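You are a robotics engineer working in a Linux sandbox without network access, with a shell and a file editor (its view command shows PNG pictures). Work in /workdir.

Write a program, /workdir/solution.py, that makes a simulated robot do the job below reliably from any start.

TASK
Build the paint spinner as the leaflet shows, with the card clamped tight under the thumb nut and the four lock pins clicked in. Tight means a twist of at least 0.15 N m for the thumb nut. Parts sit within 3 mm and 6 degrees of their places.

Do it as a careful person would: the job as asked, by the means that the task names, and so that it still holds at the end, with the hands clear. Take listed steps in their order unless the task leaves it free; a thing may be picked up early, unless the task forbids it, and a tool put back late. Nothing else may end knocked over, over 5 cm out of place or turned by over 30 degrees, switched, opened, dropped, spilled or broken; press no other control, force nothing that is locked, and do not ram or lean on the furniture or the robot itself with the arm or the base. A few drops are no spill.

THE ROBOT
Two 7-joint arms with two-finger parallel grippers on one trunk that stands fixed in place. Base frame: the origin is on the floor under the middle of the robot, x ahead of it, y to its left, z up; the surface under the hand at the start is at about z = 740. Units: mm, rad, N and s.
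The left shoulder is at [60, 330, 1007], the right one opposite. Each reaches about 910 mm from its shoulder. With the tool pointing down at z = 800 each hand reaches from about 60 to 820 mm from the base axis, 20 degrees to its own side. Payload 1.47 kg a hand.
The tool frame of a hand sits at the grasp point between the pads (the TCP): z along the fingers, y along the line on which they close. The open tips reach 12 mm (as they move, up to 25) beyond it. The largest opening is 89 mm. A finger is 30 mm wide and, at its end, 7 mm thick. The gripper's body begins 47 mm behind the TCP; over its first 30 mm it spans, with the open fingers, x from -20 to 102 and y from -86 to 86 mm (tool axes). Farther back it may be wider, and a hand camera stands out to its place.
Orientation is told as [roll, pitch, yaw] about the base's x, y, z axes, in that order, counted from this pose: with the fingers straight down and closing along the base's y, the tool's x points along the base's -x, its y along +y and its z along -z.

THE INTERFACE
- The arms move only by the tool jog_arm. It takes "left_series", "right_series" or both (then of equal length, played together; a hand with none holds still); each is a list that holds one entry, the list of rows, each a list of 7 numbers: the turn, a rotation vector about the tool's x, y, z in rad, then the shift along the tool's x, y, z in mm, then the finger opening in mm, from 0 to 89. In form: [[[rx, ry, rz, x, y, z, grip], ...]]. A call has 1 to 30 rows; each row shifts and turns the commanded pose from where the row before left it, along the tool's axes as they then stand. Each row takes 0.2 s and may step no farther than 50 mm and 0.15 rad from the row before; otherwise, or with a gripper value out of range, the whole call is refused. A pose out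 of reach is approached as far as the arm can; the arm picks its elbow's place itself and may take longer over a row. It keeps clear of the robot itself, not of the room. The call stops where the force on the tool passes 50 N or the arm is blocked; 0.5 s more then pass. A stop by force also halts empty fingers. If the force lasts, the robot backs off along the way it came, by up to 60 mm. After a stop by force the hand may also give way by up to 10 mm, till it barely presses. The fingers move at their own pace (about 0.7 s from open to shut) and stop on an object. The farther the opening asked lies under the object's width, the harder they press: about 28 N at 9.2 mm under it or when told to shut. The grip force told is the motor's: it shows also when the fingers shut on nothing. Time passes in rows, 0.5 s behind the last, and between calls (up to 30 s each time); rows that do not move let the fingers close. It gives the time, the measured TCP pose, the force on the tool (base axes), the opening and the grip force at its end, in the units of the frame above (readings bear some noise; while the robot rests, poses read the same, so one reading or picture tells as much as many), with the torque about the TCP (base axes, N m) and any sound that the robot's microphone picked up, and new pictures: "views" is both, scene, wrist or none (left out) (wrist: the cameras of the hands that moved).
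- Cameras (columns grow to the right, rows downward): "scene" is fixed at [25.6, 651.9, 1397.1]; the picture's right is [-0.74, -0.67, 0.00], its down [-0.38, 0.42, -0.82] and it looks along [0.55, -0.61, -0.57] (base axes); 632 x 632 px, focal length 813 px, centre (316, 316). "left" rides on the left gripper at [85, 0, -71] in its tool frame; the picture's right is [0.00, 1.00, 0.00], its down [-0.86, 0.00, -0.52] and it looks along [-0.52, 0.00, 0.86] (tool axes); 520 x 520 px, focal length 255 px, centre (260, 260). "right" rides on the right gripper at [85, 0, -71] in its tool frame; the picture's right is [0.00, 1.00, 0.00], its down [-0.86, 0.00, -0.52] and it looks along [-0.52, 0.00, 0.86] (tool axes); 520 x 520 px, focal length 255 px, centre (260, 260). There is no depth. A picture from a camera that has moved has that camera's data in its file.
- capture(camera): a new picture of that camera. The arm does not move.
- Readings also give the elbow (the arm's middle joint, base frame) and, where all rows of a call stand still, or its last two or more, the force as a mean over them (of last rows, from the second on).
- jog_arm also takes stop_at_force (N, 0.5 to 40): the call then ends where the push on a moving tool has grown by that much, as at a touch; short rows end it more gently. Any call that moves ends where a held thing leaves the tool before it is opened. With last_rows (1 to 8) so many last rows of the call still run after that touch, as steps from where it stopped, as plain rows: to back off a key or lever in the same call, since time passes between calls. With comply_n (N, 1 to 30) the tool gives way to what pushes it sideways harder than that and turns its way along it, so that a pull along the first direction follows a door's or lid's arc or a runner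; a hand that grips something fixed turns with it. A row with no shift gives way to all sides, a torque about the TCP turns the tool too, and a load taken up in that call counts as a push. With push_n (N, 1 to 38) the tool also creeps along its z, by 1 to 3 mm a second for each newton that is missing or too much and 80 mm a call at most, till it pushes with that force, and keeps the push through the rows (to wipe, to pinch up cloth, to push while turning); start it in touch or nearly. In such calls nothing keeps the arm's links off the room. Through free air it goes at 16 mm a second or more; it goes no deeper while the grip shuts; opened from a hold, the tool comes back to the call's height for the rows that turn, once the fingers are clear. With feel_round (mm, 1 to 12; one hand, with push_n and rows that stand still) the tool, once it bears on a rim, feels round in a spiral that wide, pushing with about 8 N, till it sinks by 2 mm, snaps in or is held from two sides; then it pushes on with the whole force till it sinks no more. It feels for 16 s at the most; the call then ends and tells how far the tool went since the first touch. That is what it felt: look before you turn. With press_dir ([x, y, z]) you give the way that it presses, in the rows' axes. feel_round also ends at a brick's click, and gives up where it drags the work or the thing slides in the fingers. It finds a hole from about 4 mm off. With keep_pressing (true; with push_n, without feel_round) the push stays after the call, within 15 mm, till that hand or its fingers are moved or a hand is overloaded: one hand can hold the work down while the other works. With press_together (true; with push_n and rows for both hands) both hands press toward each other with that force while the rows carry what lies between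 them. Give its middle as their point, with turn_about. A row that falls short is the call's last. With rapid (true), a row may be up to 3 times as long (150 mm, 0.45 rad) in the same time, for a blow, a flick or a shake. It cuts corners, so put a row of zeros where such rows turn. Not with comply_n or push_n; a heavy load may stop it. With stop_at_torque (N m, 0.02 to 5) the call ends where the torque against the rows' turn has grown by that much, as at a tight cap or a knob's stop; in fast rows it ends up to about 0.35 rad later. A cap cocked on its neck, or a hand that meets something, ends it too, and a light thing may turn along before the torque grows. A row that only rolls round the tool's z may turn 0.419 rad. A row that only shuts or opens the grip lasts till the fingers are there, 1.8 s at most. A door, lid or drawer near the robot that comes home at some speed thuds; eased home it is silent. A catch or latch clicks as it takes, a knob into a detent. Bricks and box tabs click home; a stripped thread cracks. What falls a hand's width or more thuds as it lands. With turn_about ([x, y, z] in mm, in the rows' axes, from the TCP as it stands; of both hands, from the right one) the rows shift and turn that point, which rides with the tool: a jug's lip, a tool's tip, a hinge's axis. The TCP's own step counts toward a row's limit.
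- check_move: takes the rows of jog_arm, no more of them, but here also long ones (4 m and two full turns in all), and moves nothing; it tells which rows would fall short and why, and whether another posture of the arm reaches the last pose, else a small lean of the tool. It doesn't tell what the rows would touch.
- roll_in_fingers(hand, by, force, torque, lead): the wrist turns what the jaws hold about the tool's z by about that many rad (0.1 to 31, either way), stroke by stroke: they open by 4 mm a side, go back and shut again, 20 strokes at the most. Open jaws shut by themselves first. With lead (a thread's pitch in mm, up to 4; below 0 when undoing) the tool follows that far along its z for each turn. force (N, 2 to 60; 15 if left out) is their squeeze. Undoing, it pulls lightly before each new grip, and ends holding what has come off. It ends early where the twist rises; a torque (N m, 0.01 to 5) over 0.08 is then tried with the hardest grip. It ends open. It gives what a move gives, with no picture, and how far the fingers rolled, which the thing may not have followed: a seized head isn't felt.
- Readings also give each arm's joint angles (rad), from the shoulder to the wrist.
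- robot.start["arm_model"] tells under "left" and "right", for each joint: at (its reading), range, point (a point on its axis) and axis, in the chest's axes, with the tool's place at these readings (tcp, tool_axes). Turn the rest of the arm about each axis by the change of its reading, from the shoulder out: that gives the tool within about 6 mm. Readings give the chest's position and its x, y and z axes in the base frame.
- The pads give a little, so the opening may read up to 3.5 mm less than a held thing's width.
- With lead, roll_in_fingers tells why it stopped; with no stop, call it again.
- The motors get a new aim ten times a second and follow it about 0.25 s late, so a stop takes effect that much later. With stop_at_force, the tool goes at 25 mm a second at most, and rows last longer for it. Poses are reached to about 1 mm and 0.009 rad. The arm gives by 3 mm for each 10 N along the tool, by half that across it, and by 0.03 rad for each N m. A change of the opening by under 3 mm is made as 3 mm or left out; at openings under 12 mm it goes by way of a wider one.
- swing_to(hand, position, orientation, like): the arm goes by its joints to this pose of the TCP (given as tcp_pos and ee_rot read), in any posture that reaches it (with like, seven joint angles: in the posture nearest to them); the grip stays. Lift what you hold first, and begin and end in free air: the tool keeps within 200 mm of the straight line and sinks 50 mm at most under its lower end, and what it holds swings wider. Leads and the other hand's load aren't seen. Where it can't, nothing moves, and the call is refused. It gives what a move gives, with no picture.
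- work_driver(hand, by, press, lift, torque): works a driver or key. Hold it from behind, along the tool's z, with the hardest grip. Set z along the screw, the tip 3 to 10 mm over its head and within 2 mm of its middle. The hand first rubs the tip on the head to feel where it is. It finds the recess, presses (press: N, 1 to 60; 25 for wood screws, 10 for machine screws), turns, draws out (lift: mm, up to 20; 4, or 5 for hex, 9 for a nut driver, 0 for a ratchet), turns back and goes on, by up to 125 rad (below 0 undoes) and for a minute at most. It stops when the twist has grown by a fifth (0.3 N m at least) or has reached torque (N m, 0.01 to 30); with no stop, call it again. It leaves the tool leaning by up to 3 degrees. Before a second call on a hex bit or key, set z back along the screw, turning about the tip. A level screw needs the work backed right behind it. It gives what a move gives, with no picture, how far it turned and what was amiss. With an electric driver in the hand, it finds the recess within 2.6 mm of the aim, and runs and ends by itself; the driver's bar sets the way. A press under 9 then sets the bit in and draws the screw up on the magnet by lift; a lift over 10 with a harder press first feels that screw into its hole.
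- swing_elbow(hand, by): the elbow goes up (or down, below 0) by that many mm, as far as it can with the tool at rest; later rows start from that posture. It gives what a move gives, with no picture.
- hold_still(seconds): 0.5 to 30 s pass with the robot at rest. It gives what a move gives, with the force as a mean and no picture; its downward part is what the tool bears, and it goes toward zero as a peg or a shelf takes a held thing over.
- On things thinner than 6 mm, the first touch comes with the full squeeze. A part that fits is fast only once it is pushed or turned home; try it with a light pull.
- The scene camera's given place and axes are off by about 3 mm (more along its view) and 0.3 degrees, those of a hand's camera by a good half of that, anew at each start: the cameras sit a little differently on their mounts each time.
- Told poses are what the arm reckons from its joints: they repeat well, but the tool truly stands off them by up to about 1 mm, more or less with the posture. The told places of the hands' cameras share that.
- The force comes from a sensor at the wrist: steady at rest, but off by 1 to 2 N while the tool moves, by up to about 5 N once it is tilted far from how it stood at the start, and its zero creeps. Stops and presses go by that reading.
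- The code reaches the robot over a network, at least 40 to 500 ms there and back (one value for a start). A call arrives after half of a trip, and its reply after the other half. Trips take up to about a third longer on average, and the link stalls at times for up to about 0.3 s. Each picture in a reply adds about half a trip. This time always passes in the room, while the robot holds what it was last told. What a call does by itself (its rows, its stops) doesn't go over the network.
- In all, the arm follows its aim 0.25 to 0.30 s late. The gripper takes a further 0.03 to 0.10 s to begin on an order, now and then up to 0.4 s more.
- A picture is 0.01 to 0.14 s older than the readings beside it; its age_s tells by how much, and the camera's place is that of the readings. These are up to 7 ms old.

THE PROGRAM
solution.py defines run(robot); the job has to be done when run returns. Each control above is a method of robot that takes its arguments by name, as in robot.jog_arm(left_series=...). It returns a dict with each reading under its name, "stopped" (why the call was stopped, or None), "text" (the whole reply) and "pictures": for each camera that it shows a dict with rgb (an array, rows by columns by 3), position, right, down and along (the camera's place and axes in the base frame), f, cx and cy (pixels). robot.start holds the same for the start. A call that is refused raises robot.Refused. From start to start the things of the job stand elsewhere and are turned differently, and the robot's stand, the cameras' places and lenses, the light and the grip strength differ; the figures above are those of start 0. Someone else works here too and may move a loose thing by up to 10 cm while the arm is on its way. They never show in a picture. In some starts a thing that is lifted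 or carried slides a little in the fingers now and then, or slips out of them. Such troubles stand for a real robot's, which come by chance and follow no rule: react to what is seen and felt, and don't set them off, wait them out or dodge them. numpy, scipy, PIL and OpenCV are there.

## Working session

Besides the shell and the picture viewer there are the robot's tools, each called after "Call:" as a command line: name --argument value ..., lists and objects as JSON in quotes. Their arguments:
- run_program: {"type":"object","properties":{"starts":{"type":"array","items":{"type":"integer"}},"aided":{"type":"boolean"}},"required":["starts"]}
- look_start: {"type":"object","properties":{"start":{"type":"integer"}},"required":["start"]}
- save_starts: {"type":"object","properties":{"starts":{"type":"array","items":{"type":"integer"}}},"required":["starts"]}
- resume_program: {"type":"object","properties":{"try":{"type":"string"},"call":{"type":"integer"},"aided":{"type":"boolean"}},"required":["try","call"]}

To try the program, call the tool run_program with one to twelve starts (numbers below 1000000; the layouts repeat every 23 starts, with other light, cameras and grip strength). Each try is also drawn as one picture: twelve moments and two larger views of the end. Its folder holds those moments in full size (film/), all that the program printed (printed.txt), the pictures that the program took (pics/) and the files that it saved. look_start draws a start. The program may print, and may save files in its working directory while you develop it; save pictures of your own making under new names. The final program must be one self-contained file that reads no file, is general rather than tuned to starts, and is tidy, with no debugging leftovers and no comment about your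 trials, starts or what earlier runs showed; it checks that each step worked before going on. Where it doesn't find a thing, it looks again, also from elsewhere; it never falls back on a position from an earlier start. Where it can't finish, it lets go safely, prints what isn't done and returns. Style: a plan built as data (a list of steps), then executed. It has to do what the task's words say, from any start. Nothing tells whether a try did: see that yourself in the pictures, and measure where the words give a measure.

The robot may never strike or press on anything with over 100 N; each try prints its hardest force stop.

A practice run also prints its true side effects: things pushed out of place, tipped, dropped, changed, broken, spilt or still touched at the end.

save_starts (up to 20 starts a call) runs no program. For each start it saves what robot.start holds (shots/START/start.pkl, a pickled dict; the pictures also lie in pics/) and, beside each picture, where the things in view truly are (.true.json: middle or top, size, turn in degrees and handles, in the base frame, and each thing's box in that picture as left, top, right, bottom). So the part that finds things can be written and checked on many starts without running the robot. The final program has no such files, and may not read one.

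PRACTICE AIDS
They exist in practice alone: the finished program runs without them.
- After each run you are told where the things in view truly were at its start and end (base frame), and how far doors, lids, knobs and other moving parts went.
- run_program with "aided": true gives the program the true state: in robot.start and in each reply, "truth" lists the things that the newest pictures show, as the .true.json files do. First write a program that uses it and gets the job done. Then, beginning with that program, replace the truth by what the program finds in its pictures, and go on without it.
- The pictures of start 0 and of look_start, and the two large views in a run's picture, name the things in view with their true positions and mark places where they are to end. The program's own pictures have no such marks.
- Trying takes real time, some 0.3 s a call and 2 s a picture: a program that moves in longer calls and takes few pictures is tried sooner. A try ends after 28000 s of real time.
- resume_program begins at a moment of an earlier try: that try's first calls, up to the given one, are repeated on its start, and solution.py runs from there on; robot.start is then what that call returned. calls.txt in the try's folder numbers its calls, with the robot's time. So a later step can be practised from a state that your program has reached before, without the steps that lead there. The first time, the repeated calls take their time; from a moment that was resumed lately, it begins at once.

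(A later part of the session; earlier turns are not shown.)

```bash
cd /workdir; cat dev/p6_handling.py
```

```text
# ---------------------------------------------------------------- choosing where a hand works

# opening and width of the grip, height of the fingertips on the part, its height on the
# spinner, and how far above that it first meets the part below
Part = namedtuple("Part", "opening width tips seat entry")
PARTS = {
    "base": Part(50, 36.0, 25.0, 0.0, 0.0),
    "tub": Part(22, 4.6, 13.0, 22.0, 12.0),
    "bearing": Part(34, 23.6, 2.0, 34.0, 22.0),
    "platter": Part(24, 11.6, 19.0, 44.0, 12.0),
    "card": Part(20, 0.0, 0.0, 60.8, 17.0),
    "nut": Part(43, 31.8, 3.0, 73.0, 5.0),
    "collar": Part(22, 4.6, 21.0, 47.0, 5.5),
    "pin": Part(18, 4.8, -4.6, 56.5, PIN_SHANK),
    "standing pin": Part(16, 4.8, PIN_HEAD + 1.5, 0.0, 0.0),
    "bearing on edge": Part(38, 23.6, 3.0, 0.0, 0.0),
    "nut on edge": Part(43, 31.4, 6.0, 0.0, 0.0),
}
EASY_STRETCH, FULL_STRETCH = 0.97, 0.99
CRAMPED = {16: 0.0, 10: 3.0, 6: 10.0, 3: 30.0}
COMPASS = np.arange(24) * rad(15)


def strain(stretch):
    return 250 * max(0.0, stretch - 0.9, 4 * stretch - 3.81)


class Stance:
    """A pose in which a hand might work; it gets there from p + way_in."""

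    def __init__(self, hand, p, rot, opening, cost=0.0, way_in=None, width=0.0, goal=None):
        self.hand, self.p, self.rot, self.opening = hand, p, rot, opening
        self.cost, self.width, self.goal = cost, width, goal
        self.way_in = 30 * UP if way_in is None else way_in

    def points(self):
        points = gripper_points(round(self.opening)) @ self.rot.T + self.p
        return np.vstack([points, points + self.way_in]) if self.way_in[2] < 20 else points

    def effort(self, limit):
        """Grows with the arm's stretch and twist; None if the pose is out of reach."""
        hand = self.hand
        stretch = max(hand.chain.stretch(p, self.rot) for p in (self.p, self.p + self.way_in))
        if stretch > limit or hand.chain.is_folded(self.p + self.way_in, self.rot):
            return None
        ahead = unit(level_part(self.p - hand.chain.shoulder))
        return (self.cost + strain(stretch) - 2.5 * self.rot[:, 0] @ ahead -
                0.02 * hand.outward * self.p[1] - 10 * hand.is_at(self.p + self.way_in, self.rot, 12))

    def is_like(self, other):
        return length(self.p - other.p) < 15 and angle_between(self.rot, other.rot) < 1.0

    def suits_joints(self):
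        joints, miss = self.hand.chain.posture(self.p, self.rot)
        return miss < 2 and abs(joints[5]) > WRIST_BEND and abs(joints[6]) < 2.97


def ranked(stances, relief, penalty=lambda stance: 0.0, stretch=FULL_STRETCH):
    """The stances that are in reach and touch nothing, best first."""
    rated = []
    for stance in stances:
        effort = stance.effort(stretch)
        room = effort is not None and relief.room(stance.points())
        if room:
            rated.append((effort + CRAMPED[room] + penalty(stance), stance))
    rated.sort(key=lambda pair: pair[0])
    return (stance for _, stance in rated if stance.suits_joints())


def choose(stances, relief, **options):
    return next(ranked(stances, relief, **options), None)


def pinch(hand, thing, point, camera_side, lean, part, cost=0.0):
    """A grasp from above on a point of a thing, leaning about the line on which the jaws close."""
    rot = tool_axes(camera_side, lean)
    covered = thing.shape.top - part.tips if thing.kind in RINGS else 5.5
    ahead = min(30 * math.cos(lean), covered / max(math.tan(lean), 1e-3))
    corner = point + part.tips * UP - heading(camera_side) * (ahead - covered * math.tan(lean)) / 2
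    p = corner - rot @ vec(-15, 0, tip_reach(np.clip(19, part.width, part.opening)))
    rot = thing.rot @ rot
    way_in = -rot[:, 2] * (thing.shape.whole.top - part.tips + 20) / math.cos(lean)
    return Stance(hand, thing.p + thing.rot @ p, rot, part.opening, cost + 35 * lean, way_in, part.width)


def shank_grasps(hands, pin):
    """The grasps that leave a lying pin's head free for the other hand."""
    return [pinch(hand, pin, vec(16.5, 0, 0), side, 0.0, PARTS["pin"], cost)
            for hand in hands for side, cost in ((math.pi, 0), (0.0, 10))]


def grasps(hands, thing, leans=(0, 14, 28, 42)):
    """All the ways to take a thing from above."""
    part = PARTS[thing.kind]
    if thing.kind in RINGS:
        holds = [(64.5 * heading(a + off), a + off + side * QUARTER, part, 10 * abs(off))
                 for a in COMPASS[::6] for off in (0, -0.3, 0.3) for side in (1, -1)]
    elif thing.kind == "pin":
        across, along = part._replace(opening=23, width=13), part._replace(opening=31, width=21)
        holds = ([(vec(-5.5, 0, 0), side, across, 0) for side in (0, math.pi)] +
                 [(vec(-0.6, y, 0), side, along, 10 + 8 * abs(y))
                  for side in (QUARTER, -QUARTER) for y in (0, 4, -4)])
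    else:
        sides = COMPASS[::6] if thing.kind == "base" else COMPASS[::12] if thing.shape.period else COMPASS
        holds = [(np.zeros(3), side, part, 0) for side in sides]
    ways = [(0, rad(lean)) for lean in leans]
    if thing.shape.radius < 20 and 0 in leans:
        ways += [(off, 0.0) for off in (9, -9, 12.5, -12.5)]
    return [pinch(hand, thing, point + off * heading(side), side, lean, grip, cost + off ** 2 / 9)
            for hand in hands for point, side, grip, cost in holds for off, lean in ways]


upright_grasps = functools.partial(grasps, leans=(0,))
steep_grasps = functools.partial(grasps, leans=(42,))


def placings(hand, kind, p, yaw=0.0, cost=0.0, step=rad(30), lift=30.0):
    """The stances that put a hand's load level at p, in each turn that looks the same."""
    goals = [Thing(kind, p, spin(yaw + a)) for a in np.arange(0, 6.28, step)]
    return [Stance(hand, *hand.pose_for(goal), hand.load_width + 10, cost, lift * UP, goal=goal)
            for goal in goals]


def distance_to(thing, p):
    """How far a point on the table is from a thing's outline."""
    hull = cv2.convexHull(thing.whole().corners()[:, :2].astype(np.float32))
    return -cv2.pointPolygonTest(hull, (float(p[0]), float(p[1])), True)


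# ---------------------------------------------------------------- handling things

# x, y to the hand's own side, z and lean in degrees of the poses that overlook the table
OUTLOOKS = ((470, 260, 1020, 12), (660, 220, 1020, 28))
CLOSER_OUTLOOKS = ((440, 380, 930, 10), (620, 380, 930, 20), (700, 200, 950, 35),
                   (560, 90, 930, 10), (420, 130, 930, 0))
ROUTES = ((30, False), (55, False), (80, False), (110, False), (80, True), (110, True),
          (150, False), (150, True), (210, True))
FEELING_ROUND = ((0, 0), (1, 0), (-1, 0), (0, 1), (0, -1), (2, 0), (-2, 0),
                 (1, 1), (-1, -1), (1, -1), (-1, 1), (3, 0), (-3, 0))


def outlook(hand, x, y, z, lean):
    return vec(x, y * hand.outward, z), tool_axes(0.0, rad(lean))


class Worker:
    """Finds, takes, carries and puts down things.

    in_the_works are the things about to be picked up; failed are the grasps that came to nothing.
    """

    def __init__(self, robot):
        self.rig = Rig(robot)
        self.hands = self.rig.hands
        self.bench = Bench(self.hands)
        self.keep_free = []
        self.in_the_works = []
        self.failed = []

    def bypass(self, hand, start, end):
        """The stop, if one is needed, that takes a load round what it must not fall on."""
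        spared = self.bench.spared_by(hand.load) if hand.load else []

        def cost(stops):
            poses = [start, *stops, end]
            path = [at + axes @ hand.load.p for leg in zip(poses, poses[1:])
                    for at, axes in poses_between(*leg, 15.0)]
            return len(path) + sum(np.clip(110 - thing.distance(at), 0, 30) / 3
                                   for thing in spared for at in path)

        if not spared or length((end[0] - start[0])[:2]) < 60:
            return []
        z, farthest = max(start[0][2], end[0][2]), max(start[0][0], end[0][0], 600)
        offset, choices = end[1] @ hand.load.p, [[]]
        for thing, radius, angle in itertools.product(spared, (125, 170, 220), COMPASS):
            at = vec(*(thing.p + radius * heading(angle) - offset)[:2], z)
            if (self.bench.on_table(at + offset - 40) and self.bench.on_table(at + offset + 40)
                    and at[0] < farthest and hand.outward * at[1] > -150
                    and hand.chain.stretch(at, end[1]) < EASY_STRETCH
                    and not hand.chain.is_folded(at, end[1])):
                choices.append([(at, end[1])])
        return min(choices, key=lambda stops: cost(stops) + 10 * len(stops))

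    def way(self, hand, p, rot):
        """Poses that take a hand up, over everything on the table, and down to a pose."""
        body = gripper_points(round(hand.opening if hand.load else hand.grip))
        if hand.load:
            body = np.vstack([body, hand.load.whole().corners()])
        relief = self.bench.relief(including=body @ hand.aim_rot.T + hand.aim)
        for margin, (height, round_about) in itertools.product((10, 3), ROUTES):
            start, end = (vec(*at[:2], max(at[2], TABLE + height - (body @ axes[2]).min()))
                          for at, axes in ((hand.aim, hand.aim_rot), (p, rot)))
            ends = (start, hand.aim_rot), (end, rot)
            stops = ([(vec(min(at[0], 580), *at[1:]), axes) for at, axes in ends] if round_about
                     else self.bypass(hand, *ends))
            poses = hand.route([ends[0]] * 3 + stops + [ends[1]])
            across = [(at, axes) for at, axes in poses if at[2] > min(start[2], end[2]) - 0.1
                      and (at[2] > start[2] - 0.1 or length((at - start)[:2]) > 0.1)]
            if all(relief.room(body @ axes.T + at - 12 * UP) >= margin for at, axes in across):
                return poses + poses_between((end, rot), (p, rot), 25.0)
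        raise Trouble(f"the {hand.side} hand has no free way")

    def travel(self, hand, p, rot):
        """Takes a hand to a pose; it turns by its joints where rows would wind the arm up."""
        if hand.rot[:, 2] @ rot[:, 2] < math.cos(rad(50)):
            with contextlib.suppress(Refusal):
                self.swing_over(hand, p, rot)
        hand.follow(self.way(hand, p, rot))
        if angle_between(hand.rot, rot) > 0.15:
            self.swing_over(hand, p, rot)
            hand.follow(self.way(hand, p, rot))

    def swing_over(self, hand, p, rot):
        """Lifts a hand well clear and swings it to above a pose."""
        start, end = (vec(min(at[0], 580), at[1], max(at[2], TABLE + 210)) for at in (hand.aim, p))
        hand.follow(self.way(hand, start, hand.aim_rot))
        hand.swing(end, rot)

    def park(self, hand):
        """Takes a hand out of the other's way, and untwists its arm."""
        pose = outlook(hand, 500, 420, 960, 0)
        if not hand.is_at(*pose, within=20):
            self.travel(hand, *pose)
        if hand.twisted:
            hand.swing(*pose)

    def overlook(self, hand, outlooks):
        views = []
        for place in outlooks:
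            self.travel(hand, *outlook(hand, *place))
            views.append(hand.look())
        return views

    def find(self, kind):
        """A loose thing of a kind; looks again, from more and more places, if none is known."""
        for outlooks in (OUTLOOKS, CLOSER_OUTLOOKS):
            for hand in self.hands:
                if not self.bench.of(kind):
                    self.park(hand.other)
                    self.bench.review(self.overlook(hand, outlooks))
            if self.bench.of(kind):
                return self.bench.of(kind)[0]
            if self.upset():
                raise Trouble(f"the {kind} does not lie flat")
            if outlooks is OUTLOOKS and self.bench.of("platter") and kind in ("bearing", "pin"):
                self.set_aside(self.bench.of("platter")[0])
        raise Trouble(f"the {kind} is not to be seen")

    def upset(self):
        """The things that don't lie as they should, as far as a hand can get at them."""
        return [thing for thing in self.bench.things if thing.kind in UPSET.values()
                and choose(steep_grasps(self.hands, thing), self.bench.relief(self.bench.fixed()))]

    def look_over(self, hand, p):
        """Brings what is known of the things round a place up to date."""
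        self.travel(hand, vec(min(p[0] - 20, 660), p[1], TABLE + 210), tool_axes(0.0, rad(20)))
        self.bench.review([hand.look()])

    def sight(self, hand, thing):
        """Measures a thing and its neighbours from close by; looks round if it isn't as it was."""
        view = hand.look()
        there = self.bench.measure(view, thing)
        if self.bench.lies_otherwise(view, thing):
            raise Trouble(f"the {thing.kind} does not lie as it seemed")
        if not there:
            self.bench.things.remove(thing)
            self.look_over(hand, thing.p)
            raise Trouble(f"the {thing.kind} is not where it was")
        self.bench.measure_around(view, thing)

    def inspect(self, hand, thing):
        """Sights a thing from right above."""
        self.park(hand.other)
        hand.grip = 0.0
        self.travel(hand, thing.p + vec(-55, 0, 100), tool_axes(0.0))
        self.sight(hand, thing)

    def make_way(self, stances, but=()):
        """The best of the stances, after setting aside what has to go for it."""
        stance = choose(stances, self.bench.relief(self.bench.all(but)))
        if stance:
            return stance
        loose = [thing for thing in self.bench.things
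                 if thing.kind in MOVABLE and thing not in (*but, *self.in_the_works)]
        reliefs = {thing: self.bench.relief([thing]) for thing in loose}

        def blockers(stance):
            points = stance.points()
            return [thing for thing in loose if reliefs[thing].room(points) < 6]

        stance = choose(stances, self.bench.relief(self.bench.all([*but, *loose])),
                        penalty=lambda stance: 40 * len(blockers(stance)))
        if not stance:
            raise Trouble("no hand can get at it")
        points = stance.points()
        lane = Thing("lane", np.zeros(3), shape=Shape("dark", [points[points[:, 2] < TABLE + 70]]))
        for thing in blockers(stance):
            self.set_aside(thing, keep_free=[lane])
        return stance

    def approach(self, thing, ways, hands):
        """Brings a hand to above the best grasp on a thing, as it shows from there; gives that grasp."""
        hand = None
        for _ in range(6):
            stances = ways(hands, thing)
            for stance in stances:
                stance.cost += 25 * sum(map(stance.is_like, self.failed))
            stance = self.make_way(stances, but=[thing])
            above = stance.p + stance.way_in
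            if stance.hand is hand and hand.is_at(above, stance.rot, within=8):
                return stance
            hand = stance.hand
            self.park(hand.other)
            hand.grip = stance.opening
            with self.trying(stance):
                self.travel(hand, above, stance.rot)
                self.sight(hand, thing)
        raise Trouble(f"the {thing.kind} looks different each time")

    @contextlib.contextmanager
    def trying(self, stance):
        """Notes the grasp as failed if there is trouble with it."""
        self.failed.append(stance)
        yield
        self.failed.remove(stance)

    def take(self, thing, ways=grasps, hands=None):
        """Picks a thing up; gives the hand that holds it."""
        self.in_the_works.append(thing)
        stance = self.approach(thing, ways, hands or self.hands)
        self.in_the_works.remove(thing)
        hand, above = stance.hand, stance.p + stance.way_in
        hand.grip = stance.opening
        with self.trying(stance):
            hand.settle(above, stance.rot, within=1.0)
            if hand.move(stance.p, pace=5.0, stop_at_force=5.0):
                hand.move(above, pace=15.0)
                raise Trouble(f"the fingers met something at the {thing.kind}")
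            hand.settle(stance.p, stance.rot, within=0.8)
            if abs(hand.set_grip(0) - stance.width) > 2.5:
                hand.set_grip(stance.opening)
                hand.move(above, pace=15.0)
                raise Trouble(f"the fingers missed the {thing.kind}")
        self.bench.handled.add(thing.kind)
        centring = hand.rot[:, 1] * (hand.rot[:, 1] @ (hand.p - stance.p))
        self.note_load(hand, thing.at(thing.p + centring))
        self.bench.things.remove(thing)
        hand.shift(22 * UP, pace=8.0)
        self.feel_load(hand)
        return hand

    def take_for(self, thing, ways, takers):
        """Picks a thing up in one of these ways, first moving it to where that can be done."""
        if not choose(ways(takers, thing), self.bench.relief(self.bench.fixed())):
            thing = self.set_aside(thing, ways=ways, takers=takers)
        return self.take(thing, ways, takers)

    @staticmethod
    def feel_load(hand):
        if hand.has_lost_load:
            raise Trouble(f"the {hand.load.kind} slipped out of the fingers")

    @staticmethod
    def note_load(hand, thing):
        """Measures how a thing sits in the fingers that have just shut on it."""
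        view = hand.look()
        seen = fit([view], thing, (2, 0.6, 0, 0, 0, 0), (5, 3, 2, 2), hand.rot)
        if thing.kind in RINGS:
            askew = fit([view], thing, (4, 4, 4, 0.05, 0.05, 0.08), (12, 8, 5, 3, 2, 2))
            seen = askew if askew.quality > seen.quality + 0.15 else seen
        hand.hold(seen if seen.quality > (0.3 if thing.kind in RINGS else 0.6) else thing)
        hand.load_width, hand.load.quality = hand.opening, seen.quality

    def check_load(self, hand, view):
        """Corrects from a view how far the load has slid down in the fingers, or turned in them."""
        self.feel_load(hand)
        load, clear = hand.held(), hand.load.quality
        side = hand.rot[:, 1]
        across = unit(np.cross(side, UP))
        frame = np.c_[across, side, np.cross(across, side)]
        seen = max((fit([view], load.at(load.p - slid * frame[:, 2]), (0.05, 0.2, 3, 0, 0, 0),
                        (5, 3, 2, 2), frame) for slid in (0, 3, 6, 9)),
                   key=lambda found: found.quality - 0.01 * length(found.p - load.p))
        if seen.quality < 0.6 * clear and load.shape.radius > 20:
            seen = fit([view], load, (6, 0.6, 6, 0.01, 0.2, 0.05), (20, 12, 6, 3, 2, 2), frame)
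        if load.kind in RINGS:
            askew = fit([view], seen, (3, 1, 2, 0.01, 0.03, 0.05), (8, 5, 3, 2, 2), frame)
            seen = askew if askew.quality > seen.quality + 0.05 else seen
        moved = (seen.p - load.p) @ frame
        if seen.quality > max(0.3, 0.6 * clear) and (moved[2] < -1.5 or length(moved[:2]) > 1.0):
            hand.hold(seen)
            hand.load.quality = clear

    @staticmethod
    def let_go(hand, way_out=None, pace=10.0):
        """Opens the fingers and draws them back; gives the thing as it was left."""
        thing = hand.held()
        hand.set_grip(max(hand.opening + 10, 13))
        hand.load = None
        hand.shift(-40 * hand.rot[:, 2] if way_out is None else way_out, pace=pace)
        return thing

    def set_down(self, hand, stance):
        """Puts the load on the table."""
        if not stance:
            raise Trouble(f"there is no room for the {hand.load.kind}")
        self.travel(hand, stance.p + stance.way_in, stance.rot)
        view = hand.look()
        self.check_load(hand, view)
        self.bench.review([view])
        if not self.bench.relief().room(stance.goal.whole().corners() + 2 * UP):
            raise Trouble(f"something lies where the {hand.load.kind} was to go")
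        p, rot = hand.pose_for(stance.goal)
        hand.settle(p + 22 * UP, rot, within=0.8)
        if not hand.shift(-16 * UP, pace=3.0, stop_at_force=3.0):
            hand.shift(-14 * UP, pace=1.5, stop_at_force=3.0)
        self.feel_load(hand)
        if hand.p[2] > p[2] + 4:
            hand.shift(stance.way_in)
            raise Trouble(f"the {hand.load.kind} met something above the table")
        thing = stance.goal.at(vec(*self.let_go(hand).p[:2], stance.goal.p[2]))
        self.bench.things.append(thing)
        return thing

    def places_for(self, hand, radius, keep_free, takers):
        """The handiest free places for a hand's load, each after its cost."""
        thing, places = hand.held(), []
        for xy, room in self.bench.free_spots(radius, [*self.keep_free, *keep_free]):
            p = vec(*xy, level_of(thing.kind))
            stretch = min(taker.chain.stretch(p + 70 * UP, FINGERS_DOWN) for taker in takers)
            beyond = max(0.0, stretch - 0.92, hand.chain.stretch(p + 50 * UP, hand.rot) - 1.03)
            if stretch > 0.45:
                places.append((max(0.0, 65 - room) + 0.06 * thing.distance(p) + 2000 * beyond, p))
        return sorted(places, key=lambda place: place[0])[:60]

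    def put_aside(self, hand, keep_free=(), ways=grasps, takers=None):
        """Puts the load on a free place where one of the takers gets at it in one of the ways."""
        takers, relief = takers or self.hands, self.bench.relief()
        stances = [stance
                   for cost, p in self.places_for(hand, hand.load.shape.whole.radius, keep_free, takers)
                   for stance in placings(hand, hand.load.kind, p, cost=cost, step=rad(45))]
        return self.set_down(hand, next((stance for stance in ranked(stances, relief)
                                         if choose(ways(takers, stance.goal), relief)), None))

    def lay_down(self, hand):
        """Lets a load down on a free place with the hand tipped back, so that it ends up lying."""
        body = np.vstack([gripper_points(round(hand.opening)), hand.load.whole().corners()])
        places, stances = self.places_for(hand, hand.load.shape.radius + 20, (), [hand]), []
        for rot in (tool_axes(side, rad(-22)) for side in COMPASS[::3]):
            offset = (8 - (body @ rot[2]).min()) * UP - level_part(rot @ hand.load.p)
            stances += [Stance(hand, vec(*p[:2], TABLE) + offset, rot, 20, cost) for cost, p in places]
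        stance = choose(stances, self.bench.relief())
        if not stance:
            raise Trouble(f"there is no room for the {hand.load.kind}")
        self.park(hand.other)
        self.travel(hand, stance.p, stance.rot)
        hand.shift(-6 * UP, pace=1.5, stop_at_force=2.0)
        self.look_over(hand, self.let_go(hand).p)

    def set_aside(self, thing, keep_free=(), **next_use):
        return self.put_aside(self.take(thing), [thing.at(thing.p), *keep_free], **next_use)

    def lower_in(self, hand, goal, entry, engaged=3.0, force=3.0):
        """Lowers the load toward its goal, feeling round for the way in.

        It is in when it has sunk by engaged below the entry.
        """
        for along, across in FEELING_ROUND:
            p, rot = hand.pose_for(goal)
            ahead = unit(level_part(rot[:, 0]))
            hand.settle(p + along * ahead + across * np.cross(UP, ahead) + (entry + 2.5) * UP, rot)
            if not hand.shift(-8 * UP, pace=0.5, stop_at_force=force, comply_n=1.0):
                hand.shift(-(entry - 2) * UP, pace=1.0, stop_at_force=force, comply_n=1.0)
            self.feel_load(hand)
            if hand.held().p[2] > goal.p[2] + entry - engaged and goal.kind != "card":
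                self.check_load(hand, hand.look())
            if hand.held().p[2] < goal.p[2] + entry - engaged:
                return
            hand.shift(4 * UP, pace=2.0)
        raise Trouble(f"the {goal.kind} does not go in")
```

```bash
cd /workdir; cat dev/p5_bench.py; cat dev/off.py
```

```text
# ---------------------------------------------------------------- the table and what is on it

COUNTS = {"tub": 1, "collar": 1, "base": 1, "card": 1, "platter": 1, "pin holder": 1,
          "platter rest": 1, "nut": 1, "pin": 4, "bearing": 1}
MOVABLE = ("base", "tub", "bearing", "platter", "nut", "collar", "pin")
RINGS = ("tub", "collar")
UPSET = {"pin": "standing pin", "bearing": "bearing on edge", "nut": "nut on edge"}
OTHERWISE = {**UPSET, **{upset: flat for flat, upset in UPSET.items()}}
LEVELS = {"card": 18.0, "pin": 6.6}
# half the length and width, and the height, of the flat tops on which a small part may land
PERCHES = {"pin holder": (72, 20, 16.0), "platter rest": (35, 35, 8.2), "card": (52, 52, 1.2),
           "platter": (50, 50, 16.6), "tub": (50, 50, 4.5)}
MAY_LEAN = (12, 12, 6, 0.06, 0.06, 0.5)


def level_of(kind):
    return TABLE + LEVELS.get(kind, 0.0)


class Relief:
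    """The heights of things on a grid over the table, widened by several margins.

    It leaves out what overhangs above the height given as below.
    """

    CELL, CORNER, SIZE = 2.0, vec(100, -1000), (1000, 550)
    MARGINS = (16, 10, 6, 3)

    def __init__(self, things, limits, below):
        self.heights = np.full(self.SIZE, np.inf, np.float32)
        (x0, y0), (x1, y1) = self.cells(np.array(limits))
        self.heights[y0:y1, x0:x1] = TABLE + 0.4
        solids = []
        for thing in things:
            corners = thing.whole().corners()
            solids += [corners[solid] for solid in thing.shape.whole.solids
                       if corners[solid][:, 2].min() < below]
        for solid in sorted(solids, key=lambda solid: solid[:, 2].max()):
            cv2.fillConvexPoly(self.heights, cv2.convexHull(self.cells(solid)), solid[:, 2].max() + 1.5)
        self.widened = {margin: cv2.dilate(self.heights, cv2.getStructuringElement(
            cv2.MORPH_ELLIPSE, (2 * (margin // 2) + 1,) * 2)) for margin in self.MARGINS}

    def cells(self, points):
        cells = np.round((points[..., :2] - self.CORNER) / self.CELL).astype(np.int32)
        return np.clip(cells, 0, (self.SIZE[1] - 1, self.SIZE[0] - 1)).astype(np.int32)

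    def room(self, points):
        """The widest margin that the points keep from everything; 0 if they keep none."""
        x, y = self.cells(points).T
        return next((margin for margin in self.MARGINS
                     if (points[:, 2] > self.widened[margin][y, x]).all()), 0)


class Bench:
    """What is known of the table: things lie about on it, built is the spinner so far.

    handled are the kinds of things that have been picked up, and so may have fallen.
    """

    def __init__(self, hands):
        self.hands = hands
        self.things, self.built, self.handled = [], [], set()
        self.low, self.high = vec(300, -600), vec(1000, 600)

    def on_table(self, points):
        return ((points[..., :2] > self.low) & (points[..., :2] < self.high)).all(axis=-1)

    def of(self, kind):
        return [thing for thing in self.things if thing.kind == kind]

    def part(self, kind):
        return next((thing for thing in self.built if thing.kind == kind), None)

    def all(self, but=()):
        return [thing for thing in self.things + self.built if thing not in but]

    def fixed(self):
        """The things that are not to be moved out of a hand's way."""
        return [thing for thing in self.things if thing.kind not in (*MOVABLE, *OTHERWISE)] + self.built

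    def spared_by(self, load):
        """What a load is not to pass over: a large one the loose card, a pin the open spinner."""
        if load.shape.radius > 20:
            return self.of("card")
        return [thing for thing in self.built if thing.kind == "collar"]

    def loads(self):
        return [hand.held() for hand in self.hands if hand.load]

    def lacking(self, kind):
        """How many things of a kind are not known to lie flat, be held or be built in."""
        return COUNTS[kind] - [thing.kind for thing in self.all() + self.loads()].count(kind)

    def may_lean(self, kind):
        return kind in self.handled and kind in RINGS

    def relief(self, things=None, including=None, below=np.inf):
        """The relief over the table and a little beyond it, far enough to include some points."""
        low, high = vec(Relief.CORNER[0], self.low[1] - 25), self.high + (0, 25)
        if including is not None:
            low[1] = min(low[1], including[:, 1].min() - 13)
            high[1] = max(high[1], including[:, 1].max() + 13)
        return Relief(self.all() if things is None else things, (low, high), below)

    def review(self, views):
        """Forgets the things in whose place the table shows, and searches for those it lacks."""
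        views = [view.behind(self.loads()) for view in views]
        self.things = [thing for thing in self.things if thing.kind not in COUNTS
                       or not any(is_gone(view, thing) for view in views)]
        for kind in COUNTS:
            self.search_for(views, kind, self.lacking(kind))
        perches = sorted((thing for thing in self.all() if thing.kind in PERCHES),
                         key=lambda thing: -thing.p[2] - PERCHES[thing.kind][2])
        for kind in self.handled & {*UPSET}:
            for perch in perches:
                self.search_for(views, kind, self.lacking(kind), 0.5, perch)
            for thing in self.of(UPSET[kind])[self.lacking(kind):]:
                self.things.remove(thing)
            for perch in (None, *perches):
                count = self.lacking(kind) - len(self.of(UPSET[kind]))
                self.search_for(views, UPSET[kind], count, 0.5, perch)

    def search_for(self, views, kind, count, quality=0.0, perch=None):
        """Notes up to that many more things of a kind that the views show on the table, or on a perch."""
        def on_perch(points):
            return (np.abs((points - perch.p) @ perch.rot)[..., :2] < PERCHES[perch.kind][:2]).all(axis=-1)

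        level, where, others = level_of(kind), self.on_table, self.all()
        if perch:
            level += perch.p[2] + PERCHES[perch.kind][2] - TABLE
            where, others = on_perch, [thing for thing in others if thing.shape.radius < 20]
        found = [(thing, view) for view in views if count > 0
                 for thing in search(view, kind, level, where, others, self.may_lean(kind))
                 if thing.quality > quality]
        for thing, view in sorted(found, key=lambda pair: -pair[0].quality):
            if count > 0 and all(thing.distance(other.p) > 12 for other in self.of(kind)):
                self.things.append(thing)
                count -= 1
                if kind == "platter":
                    self.measure(view, thing)
                if kind == "card" and not self.of("card rest"):
                    self.things.append(Thing("card rest", vec(*thing.p[:2], TABLE)))

    def measure(self, view, thing):
        """Corrects a thing's pose from a view; tells whether the view shows it there."""
        neighbours = [other for other in self.all(but=[thing])
                      if other.whole().corners()[:, 2].max() > thing.corners()[:, 2].max() + 2]
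        view = view.behind(neighbours + self.loads())
        freedom = MAY_LEAN if thing.kind == "platter" or thing.tilt > 0.01 else ON_LEVEL
        model = Thing(thing.kind, thing.p, thing.rot, SHAPES.get(f"{thing.kind} from close by"))
        fits = [fit([view], guess, freedom, (8, 5, 3, 2, 2))
                for guess in (model, slide_onto(view, model, 20))]
        best = max(fits, key=lambda found: found.quality * shown(view, found))
        if self.may_lean(thing.kind):
            best = level_or_leaning(view, model, best)
        thing.quality = best.quality
        if best.quality < 0.4 or shown(view, best) < 0.2:
            return False
        thing.p, thing.rot = best.p, best.rot
        if thing.kind == "platter" and thing.tilt < rad(2.5):
            foot = min((TABLE, TABLE + 8), key=lambda z: abs(z - thing.p[2]))
            if abs(foot - thing.p[2]) < 4:
                best = fit([view], Thing("platter", vec(*thing.p[:2], foot)), reaches=(6, 3, 2))
                thing.p, thing.rot = best.p, best.rot
        if thing.kind == "base":
            thing.rot = spin(boss_yaw(view, thing))
        return True

    def lies_otherwise(self, view, thing):
        """Whether a view shows a thing upset instead of flat, or the reverse; it is noted so, if it does."""
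        kind = OTHERWISE.get(thing.kind)
        if not self.handled & {kind, thing.kind} or not kind:
            return False
        guess = slide_onto(view, Thing(kind, thing.p + (level_of(kind) - level_of(thing.kind)) * UP), 30)
        other = fit([view], guess, reaches=(8, 5, 3, 2, 2))
        if other.quality < max(0.55, thing.quality + 0.1):
            return False
        self.things[self.things.index(thing)] = other
        return True

    def measure_around(self, view, middle):
        for thing in self.all(but=[middle, *self.built]):
            if thing.kind in COUNTS and thing.distance(middle.p) < 80 + thing.shape.radius:
                pixels = view.pixels(thing.corners())
                if (view.sample(view.hidden, pixels[None], 1.0) < 0.5).mean() > 0.7:
                    self.measure(view, thing)

    def follow_spinner(self, view):
        """Corrects the spinner's place from a view; tells whether the view shows it there."""
        known = self.part("collar") or self.part("tub") or self.part("base")
        view = view.behind(self.loads())
        covers = [self.part("platter")] if known.kind == "tub" and self.part("platter") else []
        seen = fit([view.behind(covers, grow=4)], known, reaches=(8, 5, 3, 2, 2))
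        unmoved = seen.distance(known.p) < 3 and angle_between(seen.rot, known.rot) < 0.05
        if seen.quality < (0.22 if unmoved else 0.4):
            seen = next(iter(search(view, known.kind, known.p[2], self.on_table, self.things)), None)
            if seen is None:
                return False
        if known.kind == "base" and seen.distance(known.p) > 3:
            seen.rot = spin(boss_yaw(view, seen))
        twist, old = spin(wrap(seen.yaw - known.yaw, QUARTER)), known.p
        for thing in self.built:
            thing.p, thing.rot = seen.p + twist @ (thing.p - old), twist @ thing.rot
        if known.kind == "tub" and not self.part("platter"):
            self.follow_boss(view)
        return True

    def follow_boss(self, view):
        """Corrects the spindle's place from the boss where it shows in the tub."""
        base, tub = self.part("base"), self.part("tub")
        boss = Thing("boss", vec(*tub.p[:2], TABLE), tub.rot)
        covers = [Thing("spindle", boss.p, shape=Shape("grey", [SPINDLE])),
                  *filter(None, [self.part("bearing")])]
        boss = fit([view.behind(covers, grow=3)], boss, (3, 3, 0, 0, 0, 0.03), (5, 3, 2, 2))
        if boss.quality > 0.5:
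            base.p = boss.p

    def mismatch(self, view, hole):
        """How far the tub's hole lies aside of this hole of the collar."""
        collar = self.part("collar")
        tub = Thing("tub", vec(*collar.p[:2], self.part("tub").p[2]), collar.rot)
        tub = fit([view.behind([collar, *self.loads()], grow=1)], tub, (2, 2, 0, 0, 0, 0.03), (4, 3, 2, 2))
        return level_part(tub.p + tub.rot @ collar.rot.T @ (hole - collar.p) - hole) * (tub.quality > 0.25)

    def free_spots(self, radius, keep_free):
        """Places with room for a thing, each with how far it is from all else."""
        relief = self.relief(self.all() + keep_free)
        x, y = np.meshgrid(*(np.arange(size) * relief.CELL for size in relief.SIZE[::-1]))
        places = np.dstack([x, y]) + relief.CORNER
        free = (relief.heights < TABLE + 1) & self.on_table(places - 15) & self.on_table(places + 15)
        room = cv2.distanceTransform(free.astype(np.uint8), cv2.DIST_L2, 5) * relief.CELL - radius
        places, room = places[::8, ::8], room[::8, ::8]
        return zip(places[room > 12], room[room > 12])
"""offline builder from a saved state"""
import sys,pickle; sys.path.insert(0,'/workdir/dev')
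from ds import *
ns=src('p1_motion','p2_hand','p3_shapes','p4_vision','p5_bench','p6_handling','p7_build'); globals().update(ns)
def _un(d):
    if d is None: return None
    t=Thing(d[0],d[1],d[2]); t.quality=d[3]; return t
def offline(run,step):
    S=pickle.load(open(f'/workdir/runs/{run}/log.pkl','rb'))['states'][step]
    class R: pass
    r=R(); r.start=dict(S['start'])
    for side,h in zip(SIDES,S['hands']):
        r.start[side+'_tcp_pos']=h['aim']; r.start[side+'_ee_rot']=Rotation.from_matrix(h['aim_rot']@FINGERS_DOWN).as_euler('xyz'); r.start[side+'_grip_width']=h['grip']
    b=Builder(r)
    b.bench.things=[_un(t) for t in S['things']]; b.bench.built=[_un(t) for t in S['built']]; b.bench.low,b.bench.high,b.site=S['low'],S['high'],S['site']
    for h,d in zip(b.hands,S['hands']):
        h.__dict__.update(d); h.load=_un(d['load']); b.rig.reading[h.side+'_joint angles']=h.chain.posture(h.aim,h.aim_rot)[0]
    return b
```

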